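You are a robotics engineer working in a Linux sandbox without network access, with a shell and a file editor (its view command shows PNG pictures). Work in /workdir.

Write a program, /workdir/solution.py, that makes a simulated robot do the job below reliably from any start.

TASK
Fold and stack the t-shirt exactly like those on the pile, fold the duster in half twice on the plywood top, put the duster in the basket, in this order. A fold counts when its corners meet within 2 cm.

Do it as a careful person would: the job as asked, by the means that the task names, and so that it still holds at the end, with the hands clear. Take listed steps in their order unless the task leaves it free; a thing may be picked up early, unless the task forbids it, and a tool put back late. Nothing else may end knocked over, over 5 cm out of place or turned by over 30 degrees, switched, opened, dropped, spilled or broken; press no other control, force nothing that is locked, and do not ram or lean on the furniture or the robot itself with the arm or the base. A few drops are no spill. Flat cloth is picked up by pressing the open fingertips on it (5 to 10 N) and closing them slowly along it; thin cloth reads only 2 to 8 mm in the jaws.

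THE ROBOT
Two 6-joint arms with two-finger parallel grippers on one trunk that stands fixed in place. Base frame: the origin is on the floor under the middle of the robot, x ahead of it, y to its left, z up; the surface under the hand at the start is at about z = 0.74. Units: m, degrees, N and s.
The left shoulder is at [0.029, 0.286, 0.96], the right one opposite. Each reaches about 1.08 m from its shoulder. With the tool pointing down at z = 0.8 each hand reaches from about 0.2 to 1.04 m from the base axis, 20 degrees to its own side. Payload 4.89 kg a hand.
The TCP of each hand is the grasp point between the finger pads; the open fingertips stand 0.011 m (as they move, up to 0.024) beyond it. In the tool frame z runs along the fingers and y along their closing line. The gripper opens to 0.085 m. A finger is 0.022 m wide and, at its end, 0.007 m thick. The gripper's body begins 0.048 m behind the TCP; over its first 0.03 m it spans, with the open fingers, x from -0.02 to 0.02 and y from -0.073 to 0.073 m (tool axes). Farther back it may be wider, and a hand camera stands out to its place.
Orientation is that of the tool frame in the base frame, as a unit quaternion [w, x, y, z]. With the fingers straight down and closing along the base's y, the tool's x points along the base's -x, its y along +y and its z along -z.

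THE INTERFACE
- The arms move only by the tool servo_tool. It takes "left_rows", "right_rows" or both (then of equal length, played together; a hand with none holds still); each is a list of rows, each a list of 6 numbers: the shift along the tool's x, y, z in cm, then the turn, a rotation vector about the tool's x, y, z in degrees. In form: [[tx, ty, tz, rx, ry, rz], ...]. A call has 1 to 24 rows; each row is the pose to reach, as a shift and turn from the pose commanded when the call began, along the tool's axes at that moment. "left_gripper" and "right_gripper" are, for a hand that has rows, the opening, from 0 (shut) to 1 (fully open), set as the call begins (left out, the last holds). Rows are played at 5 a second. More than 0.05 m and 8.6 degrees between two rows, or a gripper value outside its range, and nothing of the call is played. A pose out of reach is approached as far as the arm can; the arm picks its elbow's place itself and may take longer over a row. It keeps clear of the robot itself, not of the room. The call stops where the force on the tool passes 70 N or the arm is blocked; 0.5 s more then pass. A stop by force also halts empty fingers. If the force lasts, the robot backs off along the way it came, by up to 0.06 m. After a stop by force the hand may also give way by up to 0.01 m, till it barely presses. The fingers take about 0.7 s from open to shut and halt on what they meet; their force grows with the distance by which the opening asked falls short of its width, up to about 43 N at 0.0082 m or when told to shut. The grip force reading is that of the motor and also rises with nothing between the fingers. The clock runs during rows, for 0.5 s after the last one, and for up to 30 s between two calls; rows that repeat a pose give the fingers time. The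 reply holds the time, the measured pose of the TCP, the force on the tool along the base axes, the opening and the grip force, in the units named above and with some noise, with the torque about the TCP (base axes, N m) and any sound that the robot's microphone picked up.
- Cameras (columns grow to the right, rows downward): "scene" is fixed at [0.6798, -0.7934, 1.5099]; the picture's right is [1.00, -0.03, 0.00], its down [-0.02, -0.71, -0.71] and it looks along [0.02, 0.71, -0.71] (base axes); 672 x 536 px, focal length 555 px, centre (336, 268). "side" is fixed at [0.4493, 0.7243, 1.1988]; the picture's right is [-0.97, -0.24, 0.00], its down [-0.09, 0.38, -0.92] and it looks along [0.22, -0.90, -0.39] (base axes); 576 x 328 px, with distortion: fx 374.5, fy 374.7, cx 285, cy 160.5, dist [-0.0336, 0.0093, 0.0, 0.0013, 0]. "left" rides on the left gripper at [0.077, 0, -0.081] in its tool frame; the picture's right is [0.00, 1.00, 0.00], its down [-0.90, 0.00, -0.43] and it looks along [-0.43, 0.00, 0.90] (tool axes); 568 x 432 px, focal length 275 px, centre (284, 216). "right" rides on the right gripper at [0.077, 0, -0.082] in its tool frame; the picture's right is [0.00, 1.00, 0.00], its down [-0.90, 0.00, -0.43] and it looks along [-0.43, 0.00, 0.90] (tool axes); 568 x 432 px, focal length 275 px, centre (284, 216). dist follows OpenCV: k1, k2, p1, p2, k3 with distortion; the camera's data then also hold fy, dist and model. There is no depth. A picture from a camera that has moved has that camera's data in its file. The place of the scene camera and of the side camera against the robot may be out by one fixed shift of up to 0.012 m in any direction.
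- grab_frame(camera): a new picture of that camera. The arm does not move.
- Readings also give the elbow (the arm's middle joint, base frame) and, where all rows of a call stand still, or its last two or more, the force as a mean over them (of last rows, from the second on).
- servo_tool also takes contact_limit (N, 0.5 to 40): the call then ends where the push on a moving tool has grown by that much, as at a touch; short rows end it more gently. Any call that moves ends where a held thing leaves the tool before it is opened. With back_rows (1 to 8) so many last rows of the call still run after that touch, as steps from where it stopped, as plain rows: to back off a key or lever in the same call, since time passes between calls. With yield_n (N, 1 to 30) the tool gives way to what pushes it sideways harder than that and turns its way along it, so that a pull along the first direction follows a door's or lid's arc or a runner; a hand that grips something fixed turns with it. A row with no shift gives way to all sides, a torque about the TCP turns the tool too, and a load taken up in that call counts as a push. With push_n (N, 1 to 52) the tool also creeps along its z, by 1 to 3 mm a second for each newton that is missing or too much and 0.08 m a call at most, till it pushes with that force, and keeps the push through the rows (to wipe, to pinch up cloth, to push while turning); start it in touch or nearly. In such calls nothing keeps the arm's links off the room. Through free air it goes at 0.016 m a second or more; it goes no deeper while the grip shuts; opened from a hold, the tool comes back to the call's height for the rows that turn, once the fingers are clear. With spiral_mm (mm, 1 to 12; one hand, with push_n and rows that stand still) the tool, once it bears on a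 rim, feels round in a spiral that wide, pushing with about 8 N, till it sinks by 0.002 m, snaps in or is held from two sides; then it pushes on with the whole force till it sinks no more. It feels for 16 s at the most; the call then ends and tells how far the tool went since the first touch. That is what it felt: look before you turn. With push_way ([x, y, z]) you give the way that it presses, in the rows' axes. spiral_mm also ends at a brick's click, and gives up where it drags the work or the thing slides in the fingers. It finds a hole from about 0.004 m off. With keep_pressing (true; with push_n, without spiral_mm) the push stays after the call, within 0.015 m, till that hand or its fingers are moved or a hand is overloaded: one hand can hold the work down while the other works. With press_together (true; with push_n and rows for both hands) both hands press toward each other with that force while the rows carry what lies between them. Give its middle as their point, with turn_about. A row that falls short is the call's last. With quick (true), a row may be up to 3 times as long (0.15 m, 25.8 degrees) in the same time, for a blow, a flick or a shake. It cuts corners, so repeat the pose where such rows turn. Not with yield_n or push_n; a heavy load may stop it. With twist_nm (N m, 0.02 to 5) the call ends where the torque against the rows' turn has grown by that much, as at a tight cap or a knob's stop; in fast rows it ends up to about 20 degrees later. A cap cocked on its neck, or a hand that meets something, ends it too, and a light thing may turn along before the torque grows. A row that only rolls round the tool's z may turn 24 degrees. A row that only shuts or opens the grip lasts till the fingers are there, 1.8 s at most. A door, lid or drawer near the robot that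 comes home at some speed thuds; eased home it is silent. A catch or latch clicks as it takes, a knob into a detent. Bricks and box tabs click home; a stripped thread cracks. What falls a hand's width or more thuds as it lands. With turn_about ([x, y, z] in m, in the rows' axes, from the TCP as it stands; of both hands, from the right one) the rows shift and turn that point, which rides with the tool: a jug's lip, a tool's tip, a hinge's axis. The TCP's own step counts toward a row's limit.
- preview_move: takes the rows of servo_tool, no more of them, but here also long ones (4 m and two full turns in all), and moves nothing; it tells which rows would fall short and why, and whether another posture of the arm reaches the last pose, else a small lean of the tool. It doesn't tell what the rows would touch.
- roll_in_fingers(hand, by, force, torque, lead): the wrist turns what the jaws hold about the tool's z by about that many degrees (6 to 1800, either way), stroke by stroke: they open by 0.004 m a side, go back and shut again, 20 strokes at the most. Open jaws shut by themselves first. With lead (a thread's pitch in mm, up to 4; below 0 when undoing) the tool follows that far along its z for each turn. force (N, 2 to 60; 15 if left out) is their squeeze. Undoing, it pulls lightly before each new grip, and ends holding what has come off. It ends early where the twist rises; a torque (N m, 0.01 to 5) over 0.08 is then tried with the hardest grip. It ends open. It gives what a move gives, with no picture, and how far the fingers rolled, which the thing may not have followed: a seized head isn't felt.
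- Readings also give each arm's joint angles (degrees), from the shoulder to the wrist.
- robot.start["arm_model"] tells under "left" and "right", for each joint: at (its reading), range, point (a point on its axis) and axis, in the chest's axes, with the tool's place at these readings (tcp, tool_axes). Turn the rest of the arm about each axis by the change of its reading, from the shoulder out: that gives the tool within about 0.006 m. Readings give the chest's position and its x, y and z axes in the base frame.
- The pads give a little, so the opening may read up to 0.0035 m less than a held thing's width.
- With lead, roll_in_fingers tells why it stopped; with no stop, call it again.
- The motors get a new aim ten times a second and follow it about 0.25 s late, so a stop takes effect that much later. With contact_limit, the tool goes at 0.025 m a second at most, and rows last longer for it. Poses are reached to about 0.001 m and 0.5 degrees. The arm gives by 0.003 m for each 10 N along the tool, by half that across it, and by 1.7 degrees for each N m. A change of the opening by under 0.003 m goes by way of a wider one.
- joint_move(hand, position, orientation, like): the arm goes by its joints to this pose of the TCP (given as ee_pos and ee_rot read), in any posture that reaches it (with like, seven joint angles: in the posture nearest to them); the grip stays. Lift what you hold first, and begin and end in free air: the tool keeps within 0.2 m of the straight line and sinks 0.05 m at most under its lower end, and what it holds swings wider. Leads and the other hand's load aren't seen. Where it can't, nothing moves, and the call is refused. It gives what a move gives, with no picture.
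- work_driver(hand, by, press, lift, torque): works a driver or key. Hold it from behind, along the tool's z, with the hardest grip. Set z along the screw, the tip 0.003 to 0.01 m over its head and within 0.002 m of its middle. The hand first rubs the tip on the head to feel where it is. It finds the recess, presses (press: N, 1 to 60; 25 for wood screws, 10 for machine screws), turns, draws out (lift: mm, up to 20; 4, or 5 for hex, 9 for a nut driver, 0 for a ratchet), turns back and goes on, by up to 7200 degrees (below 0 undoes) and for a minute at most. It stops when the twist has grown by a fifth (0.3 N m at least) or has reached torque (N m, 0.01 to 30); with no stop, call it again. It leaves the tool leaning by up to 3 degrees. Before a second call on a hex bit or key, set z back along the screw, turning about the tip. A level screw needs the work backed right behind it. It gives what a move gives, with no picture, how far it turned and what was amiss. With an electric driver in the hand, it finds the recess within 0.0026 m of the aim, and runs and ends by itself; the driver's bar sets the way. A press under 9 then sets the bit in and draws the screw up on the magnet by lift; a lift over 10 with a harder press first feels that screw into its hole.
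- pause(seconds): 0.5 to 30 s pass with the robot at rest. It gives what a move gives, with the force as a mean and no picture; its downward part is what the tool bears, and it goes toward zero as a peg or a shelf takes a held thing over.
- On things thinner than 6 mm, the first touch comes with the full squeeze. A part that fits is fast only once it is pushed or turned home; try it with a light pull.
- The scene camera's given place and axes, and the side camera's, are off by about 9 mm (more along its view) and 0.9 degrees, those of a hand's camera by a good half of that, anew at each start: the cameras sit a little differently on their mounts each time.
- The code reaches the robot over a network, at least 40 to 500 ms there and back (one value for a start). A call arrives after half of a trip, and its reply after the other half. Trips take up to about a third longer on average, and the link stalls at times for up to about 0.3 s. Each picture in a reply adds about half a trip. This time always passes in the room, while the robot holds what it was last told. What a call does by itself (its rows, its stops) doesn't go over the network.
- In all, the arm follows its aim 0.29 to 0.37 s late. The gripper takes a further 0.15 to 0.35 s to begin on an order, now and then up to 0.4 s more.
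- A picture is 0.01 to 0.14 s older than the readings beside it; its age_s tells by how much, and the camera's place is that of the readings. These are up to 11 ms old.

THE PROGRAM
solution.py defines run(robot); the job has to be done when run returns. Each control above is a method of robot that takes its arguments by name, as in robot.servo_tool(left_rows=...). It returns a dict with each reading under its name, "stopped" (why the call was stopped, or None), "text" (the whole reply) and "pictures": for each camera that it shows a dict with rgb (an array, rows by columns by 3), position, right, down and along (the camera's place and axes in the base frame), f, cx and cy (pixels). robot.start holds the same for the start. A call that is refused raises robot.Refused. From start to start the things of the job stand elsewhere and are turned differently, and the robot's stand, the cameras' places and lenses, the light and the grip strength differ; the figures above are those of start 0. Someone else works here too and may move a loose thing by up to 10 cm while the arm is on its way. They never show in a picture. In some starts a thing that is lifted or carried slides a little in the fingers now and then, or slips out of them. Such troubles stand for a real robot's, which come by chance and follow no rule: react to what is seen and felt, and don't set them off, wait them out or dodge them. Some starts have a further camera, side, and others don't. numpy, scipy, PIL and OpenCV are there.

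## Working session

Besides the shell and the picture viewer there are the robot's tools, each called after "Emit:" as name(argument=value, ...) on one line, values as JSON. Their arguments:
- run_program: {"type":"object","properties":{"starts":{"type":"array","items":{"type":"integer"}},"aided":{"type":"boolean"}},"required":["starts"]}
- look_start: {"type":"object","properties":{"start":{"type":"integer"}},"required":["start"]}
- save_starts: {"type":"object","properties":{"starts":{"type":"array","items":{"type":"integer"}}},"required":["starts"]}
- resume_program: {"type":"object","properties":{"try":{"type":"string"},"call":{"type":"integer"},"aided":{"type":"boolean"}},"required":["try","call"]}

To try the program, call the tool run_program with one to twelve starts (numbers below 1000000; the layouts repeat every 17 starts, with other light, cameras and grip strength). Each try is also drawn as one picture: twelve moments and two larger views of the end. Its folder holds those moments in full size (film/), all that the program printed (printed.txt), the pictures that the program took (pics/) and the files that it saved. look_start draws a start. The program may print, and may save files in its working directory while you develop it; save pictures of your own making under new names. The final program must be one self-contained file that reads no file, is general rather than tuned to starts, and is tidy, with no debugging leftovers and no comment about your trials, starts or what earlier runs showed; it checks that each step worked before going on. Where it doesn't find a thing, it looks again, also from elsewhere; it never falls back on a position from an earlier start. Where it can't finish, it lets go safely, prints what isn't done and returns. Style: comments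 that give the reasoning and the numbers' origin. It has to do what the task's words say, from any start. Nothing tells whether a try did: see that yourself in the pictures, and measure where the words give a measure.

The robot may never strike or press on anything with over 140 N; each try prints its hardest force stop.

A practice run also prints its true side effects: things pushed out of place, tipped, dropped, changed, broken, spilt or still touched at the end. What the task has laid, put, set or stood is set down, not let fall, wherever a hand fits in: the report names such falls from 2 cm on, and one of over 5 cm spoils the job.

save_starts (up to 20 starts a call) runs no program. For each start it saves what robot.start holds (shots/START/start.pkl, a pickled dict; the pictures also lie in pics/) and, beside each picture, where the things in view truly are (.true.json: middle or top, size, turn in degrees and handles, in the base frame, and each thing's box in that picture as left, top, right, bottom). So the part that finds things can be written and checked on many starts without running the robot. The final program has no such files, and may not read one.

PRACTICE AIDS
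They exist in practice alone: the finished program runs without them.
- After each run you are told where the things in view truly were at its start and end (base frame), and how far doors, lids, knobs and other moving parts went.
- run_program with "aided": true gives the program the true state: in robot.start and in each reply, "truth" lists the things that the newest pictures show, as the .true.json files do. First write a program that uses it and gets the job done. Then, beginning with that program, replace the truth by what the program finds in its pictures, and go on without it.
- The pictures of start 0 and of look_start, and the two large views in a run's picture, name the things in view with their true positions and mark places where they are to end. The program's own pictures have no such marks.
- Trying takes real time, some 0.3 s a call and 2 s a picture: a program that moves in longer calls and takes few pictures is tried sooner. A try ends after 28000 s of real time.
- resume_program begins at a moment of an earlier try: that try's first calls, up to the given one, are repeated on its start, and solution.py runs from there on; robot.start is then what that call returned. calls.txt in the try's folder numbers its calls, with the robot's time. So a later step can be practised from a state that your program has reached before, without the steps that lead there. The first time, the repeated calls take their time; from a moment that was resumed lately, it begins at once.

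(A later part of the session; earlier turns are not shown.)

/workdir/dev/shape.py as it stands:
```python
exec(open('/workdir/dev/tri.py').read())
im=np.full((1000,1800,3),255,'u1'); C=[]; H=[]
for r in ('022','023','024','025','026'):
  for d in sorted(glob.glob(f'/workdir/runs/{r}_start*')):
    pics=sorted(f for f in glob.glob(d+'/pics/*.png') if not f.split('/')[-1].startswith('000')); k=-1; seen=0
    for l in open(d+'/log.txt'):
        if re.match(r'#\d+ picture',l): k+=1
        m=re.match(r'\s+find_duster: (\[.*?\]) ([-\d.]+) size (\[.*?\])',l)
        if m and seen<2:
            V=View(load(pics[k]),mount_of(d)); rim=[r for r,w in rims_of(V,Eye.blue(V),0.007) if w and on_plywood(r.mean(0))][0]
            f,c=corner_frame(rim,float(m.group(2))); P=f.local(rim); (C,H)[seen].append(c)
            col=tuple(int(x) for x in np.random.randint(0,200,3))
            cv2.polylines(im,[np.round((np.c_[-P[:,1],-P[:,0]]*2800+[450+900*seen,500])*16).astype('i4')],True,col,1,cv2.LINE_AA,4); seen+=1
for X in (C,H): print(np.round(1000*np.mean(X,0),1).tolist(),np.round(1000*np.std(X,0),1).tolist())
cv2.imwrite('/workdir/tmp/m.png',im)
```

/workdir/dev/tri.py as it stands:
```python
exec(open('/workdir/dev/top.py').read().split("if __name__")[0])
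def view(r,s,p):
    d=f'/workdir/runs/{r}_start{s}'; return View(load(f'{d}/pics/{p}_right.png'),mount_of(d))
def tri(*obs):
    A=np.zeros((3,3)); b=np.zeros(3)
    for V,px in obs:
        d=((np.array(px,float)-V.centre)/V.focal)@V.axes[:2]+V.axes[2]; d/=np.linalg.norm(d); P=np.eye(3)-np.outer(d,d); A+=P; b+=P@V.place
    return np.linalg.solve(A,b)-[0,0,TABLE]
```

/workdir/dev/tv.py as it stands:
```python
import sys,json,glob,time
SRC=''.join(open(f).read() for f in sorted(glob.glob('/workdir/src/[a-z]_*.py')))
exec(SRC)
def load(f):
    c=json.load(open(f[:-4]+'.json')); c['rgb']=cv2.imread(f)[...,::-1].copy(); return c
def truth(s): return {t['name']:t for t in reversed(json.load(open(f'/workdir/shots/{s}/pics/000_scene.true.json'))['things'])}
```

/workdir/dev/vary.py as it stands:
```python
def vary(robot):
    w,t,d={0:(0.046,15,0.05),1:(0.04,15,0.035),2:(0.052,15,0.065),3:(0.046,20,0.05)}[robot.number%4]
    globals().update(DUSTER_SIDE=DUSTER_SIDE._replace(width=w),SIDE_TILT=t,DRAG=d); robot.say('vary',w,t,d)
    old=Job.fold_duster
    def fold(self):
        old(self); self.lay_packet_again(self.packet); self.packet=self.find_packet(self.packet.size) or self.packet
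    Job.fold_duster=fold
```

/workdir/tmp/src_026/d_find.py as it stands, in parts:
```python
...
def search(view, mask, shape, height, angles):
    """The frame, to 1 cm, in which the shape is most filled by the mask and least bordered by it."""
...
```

View /workdir/tmp/m.png

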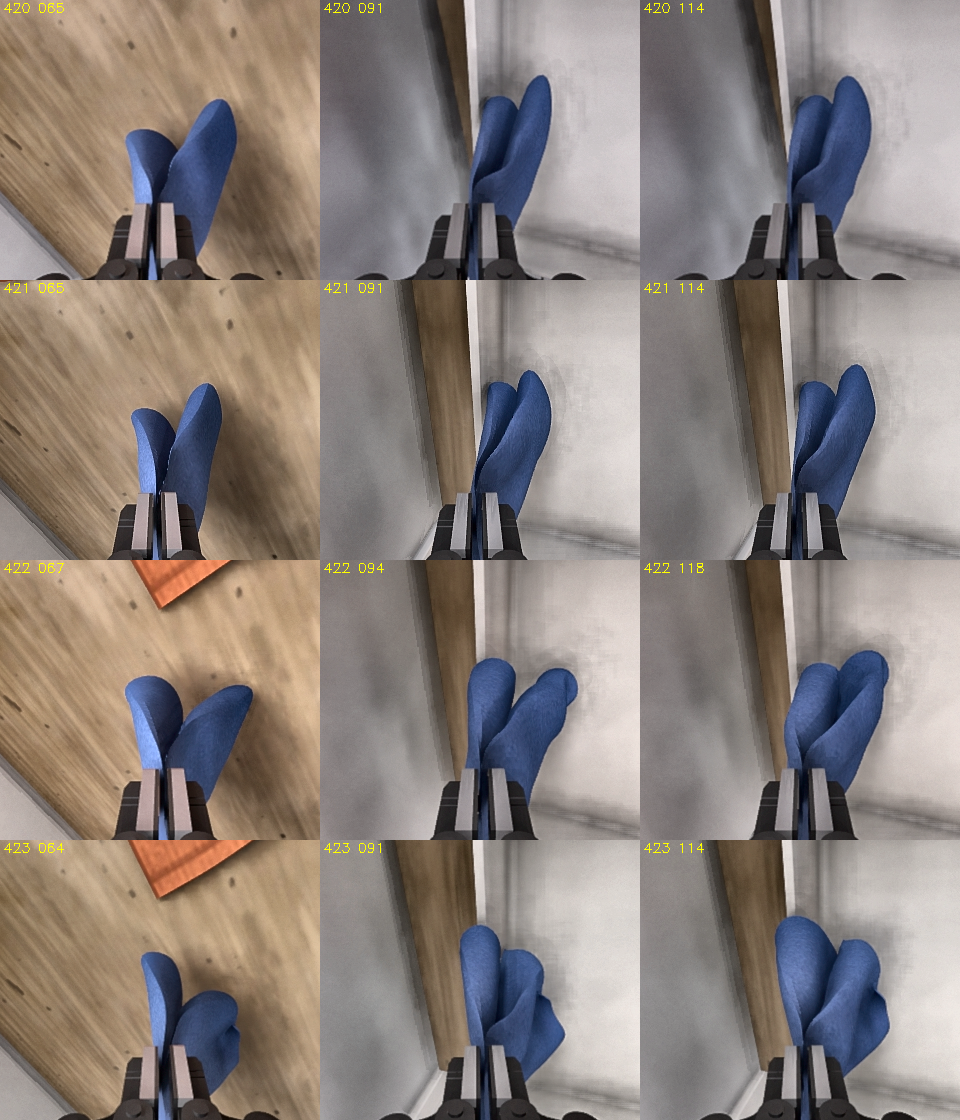

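```bash
cd /workdir; cat > dev/lift.py <<'E'
import re,glob,sys
for r in sys.argv[1:]:
  for d in sorted(glob.glob(f'/workdir/runs/{r}_start*')):
    L=open(d+'/log.txt').read().split('\n'); vary=[l for l in L if l.startswith('vary')]
    for i,l in enumerate(L):
        if l.startswith('   pinch') and any('fold_again' in x for x in L[max(0,i-12):i]):
            rows=[x for x in L[i-1:i+5] if x.startswith('#') and 't=' in x][:3]
            print(d[-12:],vary[:1],[re.findall(r' o([\d.]+)',x) for x in rows], re.findall(r'\[(0\.\d+, -?0\.\d+, 0\.\d+)\] F(\[.*?\])',rows[0]))
E
python3 dev/lift.py 016 018 019 020 021 022 023 024 025 026 027; cat dev/e9.py; grep -v '^#' runs/023_start404/log.txt | head -40
```

```text
016_start205 [] [['0.0074', '0.0033'], ['0.0067', '0.0033'], ['0.0067', '0.0022']] [('0.608, -0.279, 0.768', '[1.0, 0.9, 6.6]'), ('0.563, -0.357, 0.768', '[-1.4, 0.9, 9.2]')]
016_start206 [] [['0.0034', '0.0025'], ['0.0451'], ['0.0451']] [('0.609, -0.279, 0.768', '[-1.9, -3.0, 7.9]'), ('0.563, -0.354, 0.768', '[1.8, 2.3, 7.5]')]
016_start207 [] [['0.0069', '0.0032'], ['0.0049', '0.0019'], ['0.0049', '0.0019']] [('0.612, -0.284, 0.768', '[-2.0, -1.4, 8.7]'), ('0.563, -0.36, 0.768', '[0.5, 1.9, 8.8]')]
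018_start238 [] [['0.0027', '0.0015'], ['0.0503', '0.0496'], ['0.0503', '0.0496']] [('0.62, -0.276, 0.767', '[1.0, -0.2, 6.7]'), ('0.574, -0.357, 0.768', '[-2.7, 1.5, 13.2]')]
/018_start33 [] [['0.0075', '0.0072'], ['0.0065', '0.006'], ['0.0065', '0.006']] [('0.609, -0.275, 0.768', '[1.0, -0.2, 6.0]'), ('0.567, -0.354, 0.768', '[-1.2, 0.2, 6.1]')]
/018_start76 [] [['0.0033', '0.0056'], ['0.0505'], ['0.0505']] [('0.614, -0.282, 0.768', '[-0.3, -1.3, 7.7]'), ('0.563, -0.359, 0.767', '[-1.8, -0.5, 8.6]')]
/018_start76 [] [['0.0037', '0.0021'], ['0.0505', '0.0504'], ['0.0505', '0.0504']] [('0.613, -0.279, 0.767', '[-1.1, -0.9, 7.4]'), ('0.566, -0.358, 0.767', '[2.5, -0.1, 6.6]')]
/018_start83 [] [['0.0068', '0.0042'], ['0.0029', '0.0042'], ['0.0029', '0.0042']] [('0.614, -0.28, 0.768', '[1.4, -1.5, 5.9]'), ('0.563, -0.356, 0.768', '[1.1, 0.2, 1.9]')]
019_start308 [] [['0.0053', '0.0035'], ['0.0053', '0.0035'], ['0.0053', '0.0035']] [('0.611, -0.283, 0.768', '[-0.1, 0.9, 6.4]'), ('0.567, -0.355, 0.768', '[1.7, 0.7, 7.1]')]
019_start313 [] [['0.0069', '0.0038'], ['0.0065', '0.0038'], ['0.006', '0.0038']] [('0.608, -0.285, 0.769', '[1.4, -0.9, 7.1]'), ('0.565, -0.358, 0.768', '[0.9, 0.2, 2.1]')]
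020_start324 [] [['0.0067', '0.0069'], ['0.0047', '0.0034'], ['0.0047', '0.0034']] [('0.608, -0.28, 0.768', '[1.8, -1.2, 7.6]'), ('0.567, -0.355, 0.768', '[-0.1, 2.0, 7.9]')]
020_start326 [] [['0.0072', '0.0028'], ['0.007', '0.0028'], ['0.0063', '0.0028']] [('0.605, -0.283, 0.768', '[0.1, -1.3, 7.2]'), ('0.566, -0.358, 0.767', '[1.1, 0.9, 8.4]')]
020_start327 [] [['0.0066', '0.0042'], ['0.0066', '0.0042'], ['0.0063', '0.0042']] [('0.607, -0.281, 0.768', '[0.2, -1.9, 8.2]'), ('0.567, -0.358, 0.767', '[-0.3, -0.5, 4.5]')]
020_start333 [] [['0.005', '0.0055'], ['0.005', '0.0055'], ['0.005', '0.0055']] [('0.606, -0.283, 0.768', '[0.3, -0.3, 8.4]'), ('0.565, -0.359, 0.767', '[-0.6, 0.4, 4.5]')]
021_start353 ['vary 0.04 15 0.035'] [['0.005', '0.0064'], ['0.0048', '0.0032'], ['0.0045', '0.0032']] [('0.61, -0.283, 0.768', '[1.1, -1.3, 9.0]'), ('0.568, -0.356, 0.767', '[0.1, 0.3, 7.9]')]
021_start355 ['vary 0.046 20 0.05'] [['0.007', '0.0069'], ['0.007', '0.0061'], ['0.0068', '0.0061']] [('0.607, -0.283, 0.769', '[1.1, -1.5, 6.8]'), ('0.564, -0.355, 0.768', '[-0.1, 0.9, 7.3]')]
021_start356 ['vary 0.046 15 0.05'] [['0.0025', '0.0061'], ['0.0025', '0.0033'], ['0.0025', '0.0033']] [('0.61, -0.288, 0.768', '[-0.2, -1.9, 6.5]'), ('0.565, -0.359, 0.768', '[1.1, 1.2, 8.2]')]
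021_start358 ['vary 0.052 15 0.065'] [['0.0049', '0.0037'], ['0.0033', '0.0037'], ['0.0029', '0.0037']] [('0.606, -0.284, 0.768', '[-2.0, -2.2, 8.8]'), ('0.562, -0.354, 0.767', '[1.4, 1.5, 4.6]')]
022_start400 ['vary 0.1 (5, 25) 0.05'] [['0.0064', '0.0037'], ['0.0061', '0.0038'], ['0.0061', '0.0038']] [('0.605, -0.288, 0.768', '[-0.6, -1.6, 5.5]'), ('0.561, -0.359, 0.768', '[-1.4, -0.4, 10.0]')]
022_start401 ['vary 0.2 (5, 22) 0.06'] [['0.0062', '0.0061'], ['0.005', '0.0035'], ['0.005', '0.0035']] [('0.609, -0.285, 0.767', '[-0.5, -1.5, 7.1]'), ('0.567, -0.357, 0.768', '[-1.4, 1.3, 6.9]')]
022_start402 ['vary 0.3 (0, 25) 0.05'] [['0.0064', '0.0078'], ['0.0064', '0.0044'], ['0.0061', '0.0044']] [('0.61, -0.288, 0.767', '[0.0, 0.9, 7.1]'), ('0.566, -0.356, 0.767', '[1.1, 0.5, 7.5]')]
022_start403 ['vary 0.2 (10, 18) 0.06'] [['0.0096', '0.0035'], ['0.0088', '0.0035'], ['0.0083', '0.0035']] [('0.605, -0.285, 0.769', '[-2.8, -0.5, 7.1]'), ('0.565, -0.355, 0.768', '[-1.2, 2.5, 12.0]')]
023_start404 [] [['0.007', '0.0035'], ['0.0064', '0.0035'], ['0.006', '0.0035']] [('0.608, -0.286, 0.767', '[-0.4, 0.5, 7.5]'), ('0.564, -0.36, 0.768', '[1.3, 0.9, 7.5]')]
023_start405 [] [['0.0079', '0.0043'], ['0.0079', '0.0039'], ['0.003', '0.0039']] [('0.604, -0.274, 0.767', '[-0.7, -1.8, 6.3]'), ('0.582, -0.35, 0.768', '[1.6, 2.1, 7.9]')]
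023_start406 [] [['0.0065', '0.0055'], ['0.0045', '0.0027'], ['0.0045', '0.0027']] [('0.608, -0.282, 0.768', '[0.6, -2.0, 7.5]'), ('0.57, -0.353, 0.768', '[-0.1, 0.6, 8.1]')]
023_start407 [] [['0.0067', '0.0048'], ['0.0067', '0.0048'], ['0.0065', '0.0048']] [('0.609, -0.287, 0.768', '[0.5, -1.7, 6.3]'), ('0.567, -0.357, 0.768', '[0.4, -1.4, 7.2]')]
024_start408 ['vary (15, 15)'] [['0.0027', '0.0024'], ['0.0027', '0.0017']] [('0.607, -0.282, 0.768', '[0.6, -2.0, 8.4]'), ('0.567, -0.354, 0.768', '[2.7, 1.9, 9.9]')]
024_start409 ['vary (22, 5)'] [['0.0071', '0.0042'], ['0.0069', '0.0042']] [('0.609, -0.282, 0.769', '[0.5, -2.4, 9.2]'), ('0.566, -0.354, 0.766', '[-1.0, 0.2, 6.5]')]
024_start410 ['vary (8, 11)'] [['0.0051', '0.0047'], ['0.0044', '0.0047']] [('0.608, -0.284, 0.768', '[-0.6, -1.9, 7.9]'), ('0.568, -0.357, 0.767', '[-4.7, 0.2, 17.3]')]
024_start411 ['vary (5, 22)'] [['0.0063', '0.0048'], ['0.0062', '0.0044']] [('0.605, -0.287, 0.768', '[0.0, -1.3, 7.2]'), ('0.562, -0.359, 0.768', '[1.3, -0.6, 9.8]')]
025_start412 [] [['0.0073', '0.0033'], ['0.0073', '0.0025'], ['0.0071', '0.0025']] [('0.609, -0.286, 0.767', '[0.1, -0.4, 6.8]'), ('0.568, -0.355, 0.767', '[1.9, 0.9, 7.6]')]
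025_start413 [] [['0.0073', '0.0042'], ['0.0068', '0.0042'], ['0.0065', '0.0042']] [('0.605, -0.284, 0.768', '[-0.4, 0.6, 7.2]'), ('0.562, -0.354, 0.768', '[1.0, 0.1, 2.1]')]
025_start414 [] [['0.007', '0.0057'], ['0.0059', '0.0023'], ['0.0041', '0.0023']] [('0.61, -0.285, 0.767', '[2.0, 0.5, 8.2]'), ('0.568, -0.354, 0.767', '[-0.2, 2.0, 7.2]')]
025_start415 [] [['0.0047', '0.0047'], ['0.0046', '0.0047'], ['0.0046', '0.0047']] [('0.607, -0.283, 0.767', '[-0.2, 0.2, 7.2]'), ('0.565, -0.353, 0.767', '[1.1, -0.1, 4.0]')]
026_start416 ['vary 0.004'] [['0.0067', '0.0039'], ['0.0067', '0.0029'], ['0.0063', '0.0029']] [('0.606, -0.285, 0.768', '[0.4, -0.8, 7.5]'), ('0.558, -0.366, 0.766', '[-0.4, 0.1, 7.7]')]
026_start417 ['vary 0.011'] [['0.0057', '0.0044'], ['0.0051', '0.0044'], ['0.0049', '0.0044']] [('0.609, -0.282, 0.767', '[1.5, 0.0, 7.8]'), ('0.564, -0.36, 0.767', '[-1.8, 0.6, 7.7]')]
026_start418 ['vary 0.004'] [['0.0079', '0.0052'], ['0.0074', '0.0047'], ['0.0073', '0.0047']] [('0.61, -0.284, 0.767', '[0.1, -2.0, 6.7]'), ('0.56, -0.369, 0.766', '[0.5, 2.2, 7.0]')]
026_start419 ['vary 0.011'] [['0.0072', '0.0049'], ['0.0067', '0.0049'], ['0.0064', '0.0049']] [('0.606, -0.284, 0.767', '[1.1, -0.7, 7.2]'), ('0.561, -0.361, 0.766', '[0.4, 0.7, 2.7]')]
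027_start420 ['vary 1.5'] [['0.0072', '0.0046'], ['0.0069', '0.0032'], ['0.0069', '0.0032']] [('0.61, -0.284, 0.767', '[1.0, 0.0, 6.5]'), ('0.564, -0.364, 0.766', '[0.4, -0.3, 2.2]')]
027_start421 ['vary 3'] [['0.0079', '0.0043'], ['0.0073', '0.0036'], ['0.0073', '0.0036']] [('0.611, -0.285, 0.768', '[0.1, 0.2, 7.7]'), ('0.567, -0.369, 0.767', '[-0.8, 0.1, 5.0]')]
027_start422 ['vary 4.5'] [['0.0058', '0.0038'], ['0.0027', '0.0031'], ['0.0027', '0.0031']] [('0.606, -0.282, 0.768', '[0.5, -3.7, 8.1]'), ('0.567, -0.368, 0.768', '[2.3, 1.3, 8.2]')]
027_start423 ['vary 6'] [['0.0055', '0.0052'], ['0.003', '0.0052'], ['0.0029', '0.0052']] [('0.613, -0.284, 0.767', '[-0.4, 1.6, 6.9]'), ('0.57, -0.37, 0.766', '[2.1, -0.2, 7.1]')]

# pinch / undo statistics on the half-folded duster
def drag_away(A):
    g=np.array([0.55,-0.74])
    A.go({'right':pose(g,0.15,90)}); A.pinch({'right':pose(g,0,90)},0.04,0,7)
    A.holding=set(); A.go({'right':pose(g+[0,-0.05],0.05,90)},{'right':pose((0.5,-1.1),0.1,90)},step=0.045); A.let_go(0.05,['right'],0.2)
def experiment(robot):
    J=Job(robot); n=robot.number; G=globals(); A=J.arms
    G.update(SLANT=0.1,FOLD_VEE=(5,22),CORNER_GAP=0.1)
    J.eye.calibrate(); drag_away(J.arms)
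    flat=J.eye.find_duster(0,OVER_BASKET,0.016); length,width=flat.size
    J.fold_once(flat); find_half=partial(J.find_fold,HALF_PLACE,(length/2,width)); half=find_half()
    def cycle(half,w,f,undo=True):
        line,h=J.middle_line(half,turn=-90); hold=J.narrow_hold(h,FOLD_VEE); spots=hold.at(line)
        A.go(*({k:at_height(s,z) for k,s in spots.items()} for z in(0.17,0.09)),opening=0.05,rest=1)
        robot.say('   cycle',w,f)
        A.pinch({'left':spots['left']},w,0.002,f); down=A.at['left'].copy(); A.holding.clear()
        A.go({'left':at_height(down,0.025)},rest=1); robot.grab_frame(camera='left'); robot.say('   lifted',A.opening('left'))
        A.go({'left':down},rest=1); A.undo_pinch(['left'],w,7); A.go({k:at_height(s,0.15) for k,s in spots.items()})
        return find_half() or half
    for w,f in {0:[(0.05,2.5),(0.05,7)],1:[(0.03,7),(0.05,7)],2:[(0.04,4),(0.05,10)],3:[(0.05,7),(0.05,7)]}[n%4]:
        half=cycle(half,w,f)
    J.fold_again(half); J.packet=J.find_packet((width/2,length/2))
    P=J.packet.frame; peek(J,'right',(*P.point(0.06,0),0.0),(*P.point(0.06,-0.2),0.2),P.angle+90)
    J.put_duster_away(); print('all done')
def run(robot):
    robot=Logged(robot); _watch(robot)
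    try: experiment(robot)
    except Exception:
        import traceback; robot.say('      !!',traceback.format_exc()[-900:]); print('crashed, see log')
   calibrate: ([0.3, -2.6, -0.9, -1.6, -7.7, -4.5], 0.139)
   pinch: [0.0853, 0.0042]
   find_duster: [0.809, 0.082] -0.5 size [0.247, 0.284] worst [0.002, 0.007, 0.009] gap 0.010
   has_moved: False
   pinch: [0.003, 0.0028]
   find_duster: [0.587, -0.319] 58.9 size [0.123, 0.284] worst [0.002, 0.004, 0.005] gap 0.001
   cycle 0.05 2.5
   pinch: [0.0066, 0.05]
   lifted 0.0066
   find_duster: [0.588, -0.318] 58.4 size [0.123, 0.284] worst [0.002, 0.004, 0.006] gap 0.005
   cycle 0.05 7
   pinch: [0.0071, 0.0502]
   lifted 0.0071
   find_duster: [0.59, -0.315] 60.1 size [0.123, 0.284] worst [0.004, 0.008, 0.01] gap 0.017
   has_moved: False
   pinch: [0.007, 0.0035]
   find_duster: [0.583, -0.289] -28.6 size [0.142, 0.123] worst [0.002, 0.005, 0.008] gap 0.012
   find: [0.808, 0.078] 0.4 size [0.29, 0.33] worst [0.002, 0.008, 0.04]
   has_moved: False
   pinch: [0.0114, 0.0042]
   has_gone: False
   find_duster: [0.813, 0.082] 5.4 size [0.142, 0.123] worst [0.004, 0.006, 0.008] gap 0.011
   PRINT all done
```

View /workdir/tmp/m1.png

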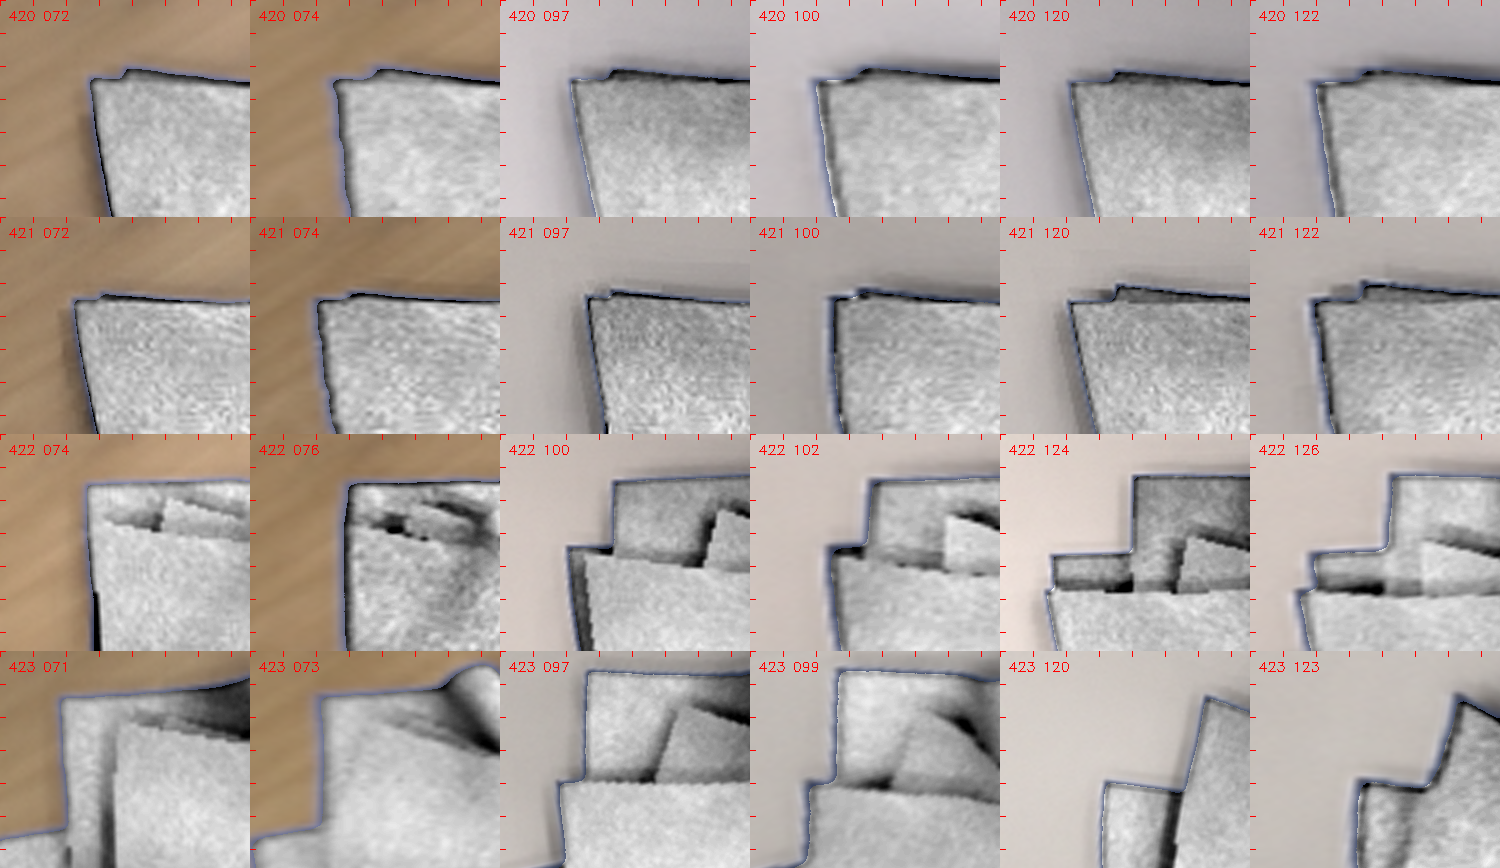

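```bash
cd /workdir; python3 dev/shape.py; cat dev/top.py; cat dev/gap.py | head -40
```

```text
[[-123.3, -140.7], [124.7, -142.4], [123.8, 140.8], [-125.3, 142.4]] [[0.7, 0.8], [0.6, 0.6], [0.6, 0.6], [0.5, 0.9]]
[[-59.9, -140.1], [62.2, -144.1], [59.8, 138.9], [-62.0, 145.3]] [[0.8, 1.4], [0.5, 0.9], [1.9, 1.0], [2.4, 1.5]]
"""top-down view of the pile: python3 dev/top.py run:start:pic ..."""
exec(open('/workdir/dev/tv.py').read())
import re
def mount_of(d):
    try: return np.array(eval(re.search(r'calibrate: (.*)',open(d+'/log.txt').read()).group(1))[0])/1000
    except Exception: return np.zeros(6)
def top(f,frame,shape,h,ur,vr,step=0.001):
    d=f.split('/pics')[0]; V=View(load(f),mount_of(d)); G=grid(ur,vr,step)[::-1,::-1]
    im=sample(V.picture['rgb'].astype('f4'),V.pixels(frame.world(G),h)).astype('u1')[...,::-1].copy()
    px=np.c_[(vr[1]-shape[:,1])/step,(ur[1]-shape[:,0])/step]-1; cv2.polylines(im,[np.round(px*16).astype('i4')],True,(0,255,0),1,cv2.LINE_AA,4)
    cv2.putText(im,d[-7:]+f[-14:-10],(5,15),0,0.5,(0,255,255),1); return im
if __name__=='__main__':
    out=[]
    for a in sys.argv[1:]:
        r,s,p=a.split(':'); out.append(top(f'/workdir/runs/{r}_start{s}/pics/{p}_right.png',Frame((0.25,0.09),0.8),FOLDED_SHIRT,0.055,(-0.04,0.42),(-0.21,0.21)))
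    while len(out)%4: out.append(0*out[0])
    cv2.imwrite('/workdir/tmp/m.png',np.vstack([np.hstack(out[i:i+4]) for i in range(0,len(out),4)]))
import sys,re,glob,numpy as np
for d in sorted(glob.glob(f'/workdir/runs/{sys.argv[1]}_start*')):
    print('==',d[-8:]); show=0; last=None; out=[]
    for l in open(d+'/log.txt'):
        m=re.match(r'#(\d+) \[.*?\] (.*?) \| l (\[.*?\]) F(\[.*?\]) o([-\d.e]+) \| r (\[.*?\]) F(\[.*?\]) o([-\d.e]+)',l)
        if not m: continue
        L,FL,R,FR=(np.array(eval(m.group(i))) for i in (3,4,6,7)); ol,orr=float(m.group(5)),float(m.group(8)); g=np.linalg.norm(L-R); e=(L-R)/g
        if max(ol,orr)<0.016:
            if 'shut' in m.group(2) and out: print('  '.join(out)); out=[]
            out.append(f"{m.group(2).split('/')[0][:9] if not out else ''} g{1000*g:.0f} T{(FR-FL)@e/2:.1f} ({1e3*ol:.1f},{1e3*orr:.1f})")
    print('  '.join(out))
```

View /workdir/tmp/m.png

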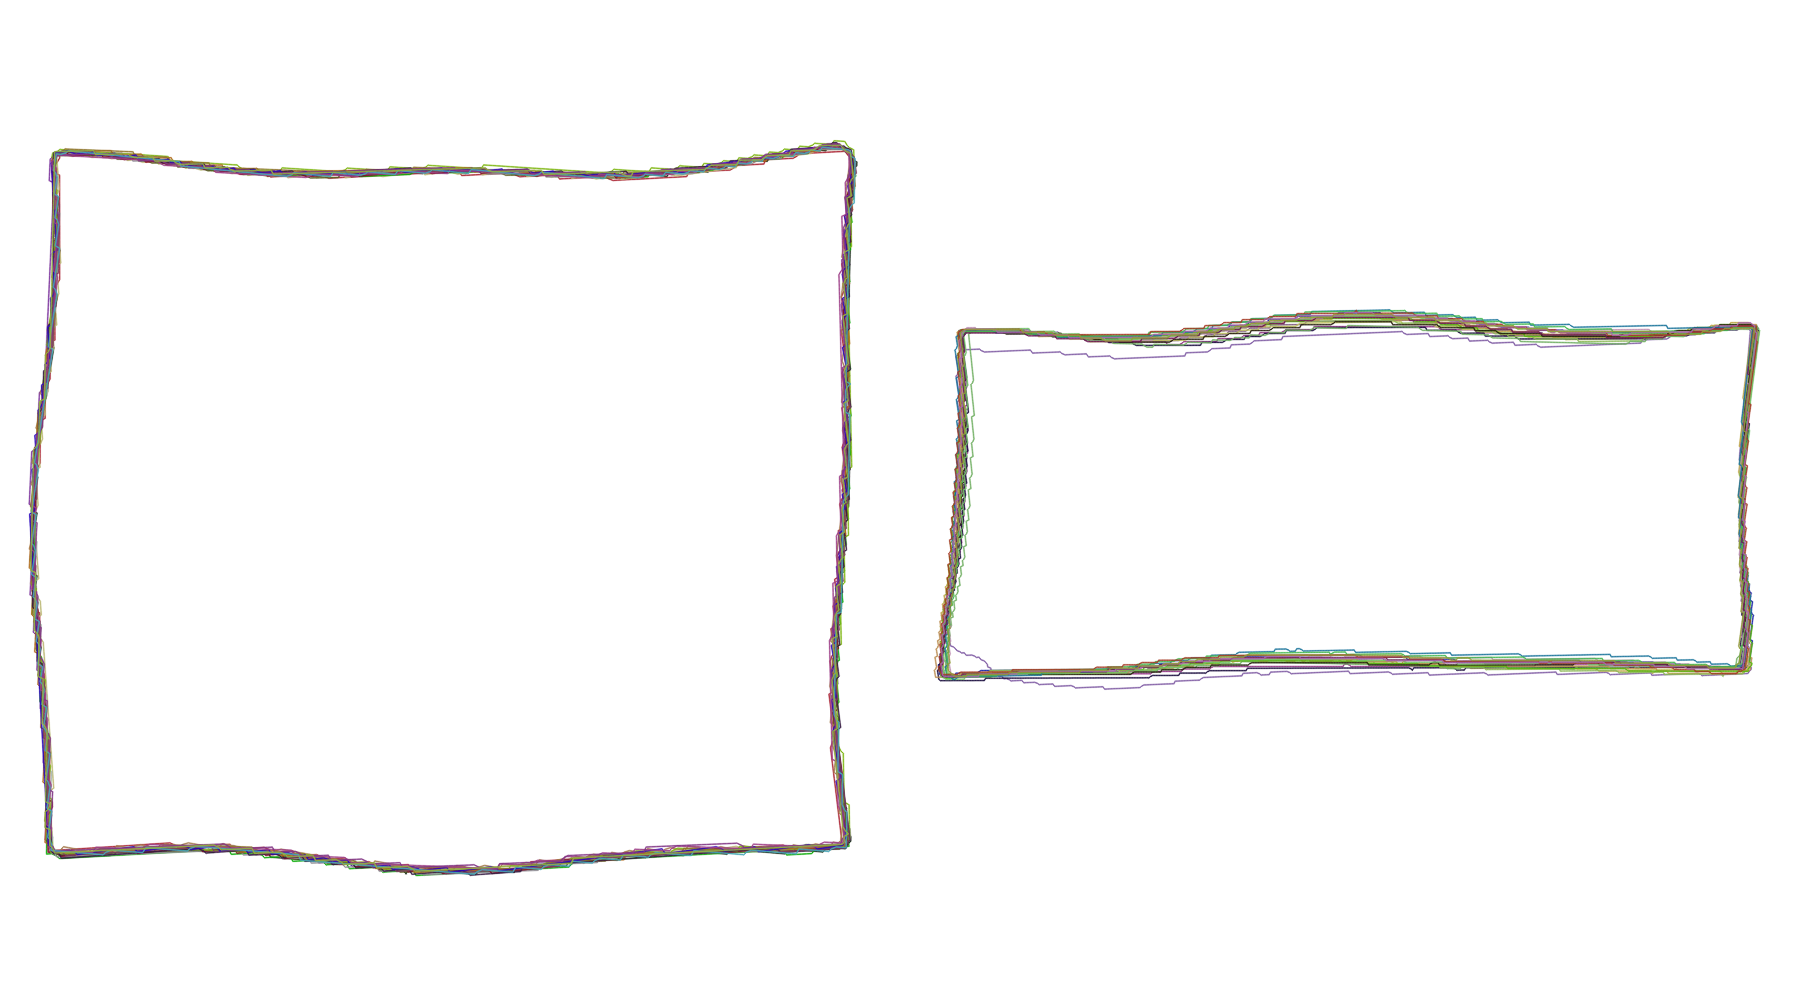

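```bash
cd /workdir
cat > dev/lift2.py <<'E'
import re,glob,sys,collections
out=collections.defaultdict(list)
for r in sys.argv[1:]:
  for d in sorted(glob.glob(f'/workdir/runs/{r}_start*')):
    L=open(d+'/log.txt').read().split('\n'); name=None
    for i,l in enumerate(L):
        m=re.search(r'(\w+)/pick_up/go',l)
        if m: name=m.group(1)
        if l.startswith('   pinch') and name:
            rows=[x for x in L[i-1:i+8] if x.startswith('#') and 't=' in x][:4]
            v=[[round(1000*float(o),1) for o in re.findall(r' o([-\d.e]+)',x)] for x in rows]
            v=[x for x in v if x and max(x)<20]
            out[name].append(d[-3:]+' '+' > '.join('/'.join(map(str,x)) for x in v))
for k,v in out.items():
    print('==',k)
    for i in range(0,len(v),3): print('   '.join(x.ljust(52) for x in v[i:i+3]))
E
python3 dev/lift2.py 019 020 021 022 024 025 026 027
```

```text
== fold_side
307 3.4/3.6 > 3.4/3.6 > 3.4/3.6                        307 3.1/3.3 > 3.1/3.3 > 3.1/3.3                        308 3.9/3.9 > 3.9/3.6 > 3.7/3.6                     
308 4.3/3.1 > 4.2/3.1 > 3.9/3.1                        310 4.4/4.8 > 4.4/3.9 > 4.4/3.9                        310 4.5/3.4 > 4.5/3.4 > 4.5/3.4                     
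313 3.2/4.1 > 3.2/3.5 > 3.2/3.5                        313 3.6/3.5 > 3.6/3.5 > 3.6/3.3                        324 3.7/4.0 > 3.7/4.0 > 3.7/3.7                     
324 4.2/4.1 > 4.2/3.6 > 4.0/3.6                        326 3.7/3.6 > 3.7/3.6 > 3.7/3.1                        326 3.9/3.9 > 3.9/3.9 > 3.6/3.9                     
327 3.7/4.2 > 3.7/4.2 > 3.7/4.2                        327 4.3/3.9 > 3.9/3.9 > 3.6/3.9                        333 3.1/3.7 > 3.1/3.7 > 3.1/3.7                     
333 4.4/2.6 > 4.0/2.6 > 4.0/2.6                        353 3.8/3.5 > 3.8/3.5 > 3.2/3.5                        353 5.1/3.9 > 5.1/3.9 > 4.7/3.5                     
355 3.8/3.7 > 3.8/3.7 > 3.8/3.3                        355 3.1/4.2 > 3.1/4.0 > 3.1/4.0                        356 4.3/3.6 > 4.3/3.6 > 4.3/3.6                     
356 4.3/3.5 > 4.3/3.5 > 4.3/3.5                        358 5.7/3.5 > 5.2/3.5 > 3.6/3.5                        358 3.2/3.7 > 3.2/3.7 > 3.2/3.2                     
== draw_nearer
307 3.5/3.5 > 3.5/3.5                                  310 4.6/6.8 > 4.4/6.6                                  324 6.5/7.6 > 6.2/7.6                               
326 4.0/7.8 > 4.0/7.2                                  327 5.0/6.4 > 5.0/6.1                                  355 4.0/5.0 > 3.7/5.0                               
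356 5.8/5.3 > 5.8/5.3                                  358 3.3/4.3 > 3.3/4.1                               
== stack
307 6.5/6.2 > 5.8/6.2 > 5.8/6.0 > 5.8/6.0              308 7.7/7.0 > 7.3/7.0 > 7.3/7.0 > 7.3/7.0              313 6.9/7.3 > 6.9/7.3 > 6.3/7.0 > 6.3/7.0           
324 8.1/8.2 > 8.1/7.6 > 7.6/7.0 > 7.6/7.0              326 6.5/7.1 > 6.5/7.1 > 6.5/6.9 > 6.5/6.9              327 8.1/7.7 > 8.1/7.3 > 7.6/7.0 > 7.6/7.0           
333 7.7/7.6 > 7.2/7.2 > 7.2/6.6 > 7.2/6.6              353 7.1/6.4 > 6.9/6.4 > 6.9/6.0 > 6.9/6.0              355 6.8/7.1 > 6.8/7.1 > 6.3/6.7 > 6.3/6.7           
356 7.3/8.6 > 7.3/7.0 > 6.8/6.8 > 6.8/6.8              358 8.1/7.1 > 6.9/7.0 > 6.6/7.0 > 6.6/7.0           
== fold_once
307 2.6/2.7 > 2.6/2.7 > 2.6/2.7 > 2.6/2.7              308 2.9/2.8 > 2.9/2.8 > 2.9/2.8 > 2.9/2.8              313 3.1/2.6 > 3.1/2.6 > 3.1/2.6 > 3.1/2.6           
324 2.7/3.0 > 2.7/3.0 > 2.7/3.0 > 2.7/3.0              326 2.7/2.8 > 2.7/2.8 > 2.7/2.3 > 2.7/2.3              327 2.8/2.8 > 2.8/2.8 > 2.8/2.8 > 2.8/2.8           
333 3.5/3.1 > 2.7/3.1 > 2.7/3.1 > 2.7/3.1              353 2.8/3.1 > 2.8/3.1 > 2.8/3.1 > 2.8/3.1              355 2.7/2.6 > 2.7/2.6 > 2.7/2.6 > 2.7/2.6           
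356 2.9/2.8 > 2.9/2.8 > 2.9/2.8 > 2.4/2.8              358 2.8/2.8 > 2.8/2.8 > 2.8/2.8 > 2.8/2.8              400 2.7/3.0 > 2.7/3.0 > 2.7/3.0 > 2.7/3.0           
401 2.4/2.6 > 2.4/2.6 > 2.4/2.6 > 2.4/2.6              402 3.5/2.7 > 3.5/2.7 > 3.5/2.7 > 3.0/2.7              403 3.2/2.9 > 3.2/2.9 > 3.2/2.9 > 3.2/2.9           
408 2.6/3.4 > 2.6/2.8 > 2.6/2.8 > 2.6/2.8              409 2.9/2.9 > 2.9/2.9 > 2.9/2.9 > 2.9/2.9              410 2.9/2.9 > 2.9/2.9 > 2.9/2.9 > 2.9/2.9           
411 2.7/2.7 > 2.7/2.7 > 2.7/2.7 > 2.7/2.7              412 2.8/2.7 > 2.8/2.7 > 2.8/2.7 > 2.8/2.7              413 2.5/2.6 > 2.5/2.6 > 2.5/2.6 > 2.5/2.6           
414 2.5/2.7 > 2.5/2.7 > 2.5/2.7 > 2.5/2.7              415 3.1/2.6 > 2.9/2.6 > 3.1/2.6 > 3.1/2.6              416 2.3/2.2 > 2.3/2.2 > 2.3/2.2 > 2.3/2.2           
417 3.1/2.4 > 2.8/2.4 > 2.8/2.4 > 2.8/2.4              418 2.6/2.7 > 2.6/2.7 > 2.6/2.7 > 2.6/2.7              419 2.3/2.7 > 2.3/2.7 > 2.3/2.7 > 2.3/2.7           
420 3.0/2.4 > 3.0/2.4 > 2.5/2.4 > 2.5/2.4              421 2.7/3.0 > 2.7/3.0 > 2.7/3.0 > 2.7/3.0              422 2.5/3.2 > 2.5/3.0 > 2.5/3.0 > 2.5/3.0           
423 2.3/3.2 > 2.3/2.3 > 2.3/2.3 > 2.3/2.3           
== take_by_crease
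307 2.3/0.1                                            307 5.3 > 2.3/0.2 > 2.3/0.2                            307 0.0                                             
308 6.4/4.0 > 4.9/4.0 > 4.9/4.0 > 4.9/4.0              313 5.4/3.5 > 4.5/3.5 > 4.5/3.5 > 4.5/3.5              324 6.1/4.4 > 5.2/3.9 > 4.9/3.9 > 4.9/3.9           
324 9.9/4.4                                            324 10.1                                               324 9.4 > 5.1/4.4 > 5.1/4.4 > 5.1/4.4               
324 6.1/4.3 > 2.3/2.4 > 2.3/2.4 > 2.3/2.8              326 6.1/5.9 > 4.7/3.2 > 4.2/3.2 > 4.2/3.2              327 5.6/4.3 > 5.2/4.3 > 5.2/4.3 > 5.2/4.3           
333 4.7/3.9 > 4.2/3.9 > 4.2/3.9 > 4.2/3.9           
== fold_again
308 5.3/3.5 > 5.3/3.5 > 5.3/3.5 > 5.3/4.2              313 6.9/3.8 > 6.5/3.8 > 6.0/3.8 > 6.5/3.8              324 6.7/6.9 > 4.7/3.4 > 4.7/3.4 > 4.7/3.9           
326 7.2/2.8 > 7.0/2.8 > 6.3/2.8 > 6.9/2.8              327 6.6/4.2 > 6.6/4.2 > 6.3/4.2 > 6.3/4.2              333 5.0/5.5 > 5.0/5.5 > 5.0/5.5 > 5.0/5.5           
353 5.0/6.4 > 4.8/3.2 > 4.5/3.2 > 4.5/4.0              355 7.0/6.9 > 7.0/6.1 > 6.8/6.1 > 6.8/5.5              356 2.5/6.1 > 2.5/3.3 > 2.5/3.3 > 2.5/3.3           
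358 4.9/3.7 > 3.3/3.7 > 2.9/3.7 > 2.9/3.5              400 6.4/3.7 > 6.1/3.8 > 6.1/3.8 > 5.3/3.8              401 6.2/6.1 > 5.0/3.5 > 5.0/3.5 > 5.0/3.5           
402 6.4/7.8 > 6.4/4.4 > 6.1/4.4 > 6.1/3.7              403 9.6/3.5 > 8.8/3.5 > 8.3/3.5 > 8.3/3.5              408 2.7/2.4 > 2.7/1.7 > 2.7/1.7                     
409 7.1/4.2 > 6.9/4.2 > 6.9/4.2                        410 5.1/4.7 > 4.4/4.7 > 4.4/4.7                        411 6.3/4.8 > 6.2/4.4 > 6.2/4.4                     
412 7.3/3.3 > 7.3/2.5 > 7.1/2.5 > 6.5/2.5              413 7.3/4.2 > 6.8/4.2 > 6.5/4.2 > 6.5/3.7              414 7.0/5.7 > 5.9/2.3 > 4.1/2.3 > 4.1/2.3           
415 4.7/4.7 > 4.6/4.7 > 4.6/4.7 > 4.6/4.5              416 6.7/3.9 > 6.7/2.9 > 6.3/2.9 > 6.3/2.9              417 5.7/4.4 > 5.1/4.4 > 4.9/4.4 > 5.0/4.4           
418 7.9/5.2 > 7.4/4.7 > 7.3/4.7 > 7.3/4.7              419 7.2/4.9 > 6.7/4.9 > 6.4/4.9 > 6.4/4.4              420 7.2/4.6 > 6.9/3.2 > 6.9/3.2 > 6.9/3.7           
421 7.9/4.3 > 7.3/3.6 > 7.3/3.6 > 7.3/3.6              422 5.8/3.8 > 2.7/3.1 > 2.7/3.1 > 2.7/3.7              423 5.5/5.2 > 3.0/5.2 > 2.9/5.2 > 2.9/5.2           
== take_packet
353 2.8/0.1                                            353 0.0                                                353 0.6                                             
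353 3.5/3.9 > 3.5/2.5 > 3.5/2.5 > 3.5/2.5              353 3.3/2.0 > 3.0/2.0 > 3.0/2.0 > 3.2/2.0              355 6.9/0.1                                         
355 0.0                                                355 0.8                                                356 4.1/4.2 > 3.5/3.5 > 3.1/3.5 > 3.1/3.5           
356 7.6/8.1 > 4.0/3.6 > 4.0/3.6 > 5.1/3.6              356 3.2/6.2 > 2.7/3.0 > 2.7/3.0 > 2.7/3.0              356 3.3/0.2                                         
356 0.1                                                356 0.0                                                356 2.3/2.0 > 2.3/2.0 > 2.3/2.0 > 2.3/2.0           
358 3.8/3.0 > 2.8/2.4 > 2.8/2.4 > 3.1/2.4              358 6.5/2.3 > 4.1/2.0 > 3.6/2.0 > 4.0/2.0              400 5.6/4.5 > 4.7/4.5 > 4.7/4.5 > 4.7/4.5           
400 5.3/4.0 > 4.6/4.0 > 4.0/4.0 > 4.0/4.0              400 4.6/3.9 > 4.3/3.9 > 4.3/3.9 > 4.3/3.9              401 5.7/4.8 > 5.3/4.8 > 4.8/4.8 > 4.8/4.8           
401 6.1/4.7 > 4.8/3.9 > 4.8/3.9 > 4.8/3.9              401 6.3/4.3 > 4.4/3.9 > 4.4/3.9 > 4.4/3.9              402 6.0/4.7 > 5.8/4.5 > 5.1/4.5 > 5.7/4.5           
402 6.3/4.4 > 2.2/3.9 > 2.2/3.9 > 2.2/3.9              402 13.3/3.6 > 13.0/3.4 > 13.0/3.4 > 13.0/3.4          403 6.9/11.1 > 6.2/9.5 > 5.4/9.5 > 5.4/9.5          
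403 7.8/4.7 > 3.8/4.0 > 3.8/4.0 > 4.4/4.0              403 3.0/4.2 > 2.8/4.2 > 2.8/4.2 > 2.8/4.2              408 2.4/3.0 > 2.4/3.0 > 2.4/3.0 > 2.4/3.0           
409 6.2/4.8 > 5.3/4.8 > 5.3/4.8 > 5.3/4.8              410 4.8/4.1 > 4.5/4.1 > 4.5/4.1 > 4.5/4.1              411 6.8/4.4 > 5.3/4.4 > 4.8/4.4 > 4.8/4.4           
412 6.0/3.9 > 4.0/2.5 > 4.0/2.5 > 4.0/2.5              413 5.3/4.2 > 4.4/4.2 > 4.4/4.2 > 4.4/4.2              414 3.8/3.7 > 2.9/2.5 > 2.9/2.5 > 2.9/2.5           
415 4.7/3.8 > 4.4/3.8 > 4.4/3.8 > 4.4/3.8              416 6.0/4.7 > 5.2/4.7 > 5.2/4.7 > 5.2/4.7              416 5.6/4.4 > 5.5/4.4 > 5.5/4.4 > 5.5/4.4           
416 5.6/4.5 > 5.1/4.5 > 5.1/4.5 > 5.1/4.5              417 5.7/4.2 > 4.9/4.2 > 4.9/4.0 > 4.9/4.0              417 5.6/4.2 > 4.6/4.2 > 4.6/4.2 > 4.6/4.2           
417 2.6/4.4 > 1.9/4.0 > 1.9/4.0 > 2.3/4.2              418 6.2/4.4 > 5.3/4.4 > 5.3/4.4 > 5.3/4.4              418 4.3/4.2 > 2.8/4.0 > 2.8/4.0 > 3.3/4.0           
418 5.5/4.3 > 4.6/4.3 > 4.6/4.3 > 4.7/4.3              419 6.5/4.5 > 5.2/4.5 > 5.2/4.5 > 5.2/4.5              419 12.0/3.9 > 3.2/3.9 > 3.2/3.9 > 3.6/3.9          
419 7.3/4.1 > 4.1/4.1 > 4.1/4.1 > 4.1/4.1              420 6.9/4.3 > 5.0/4.3 > 5.1/4.3 > 5.1/4.3              420 5.9/4.2 > 4.9/4.2 > 4.9/4.2 > 4.9/4.4           
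421 6.1/4.6 > 4.6/4.6 > 4.6/4.6 > 4.6/4.6              421 5.7/4.3 > 4.6/4.3 > 4.6/4.3 > 4.6/4.3              422 4.0/4.2 > 3.1/4.2 > 3.1/4.2 > 3.1/4.2           
422 3.7/3.5 > 3.3/3.5 > 3.3/3.5 > 3.3/3.5              423 3.2/4.3 > 2.7/4.0 > 2.7/4.0 > 2.7/4.0              423 2.5/4.0 > 2.5/3.8 > 2.5/3.8 > 2.5/3.8           
```

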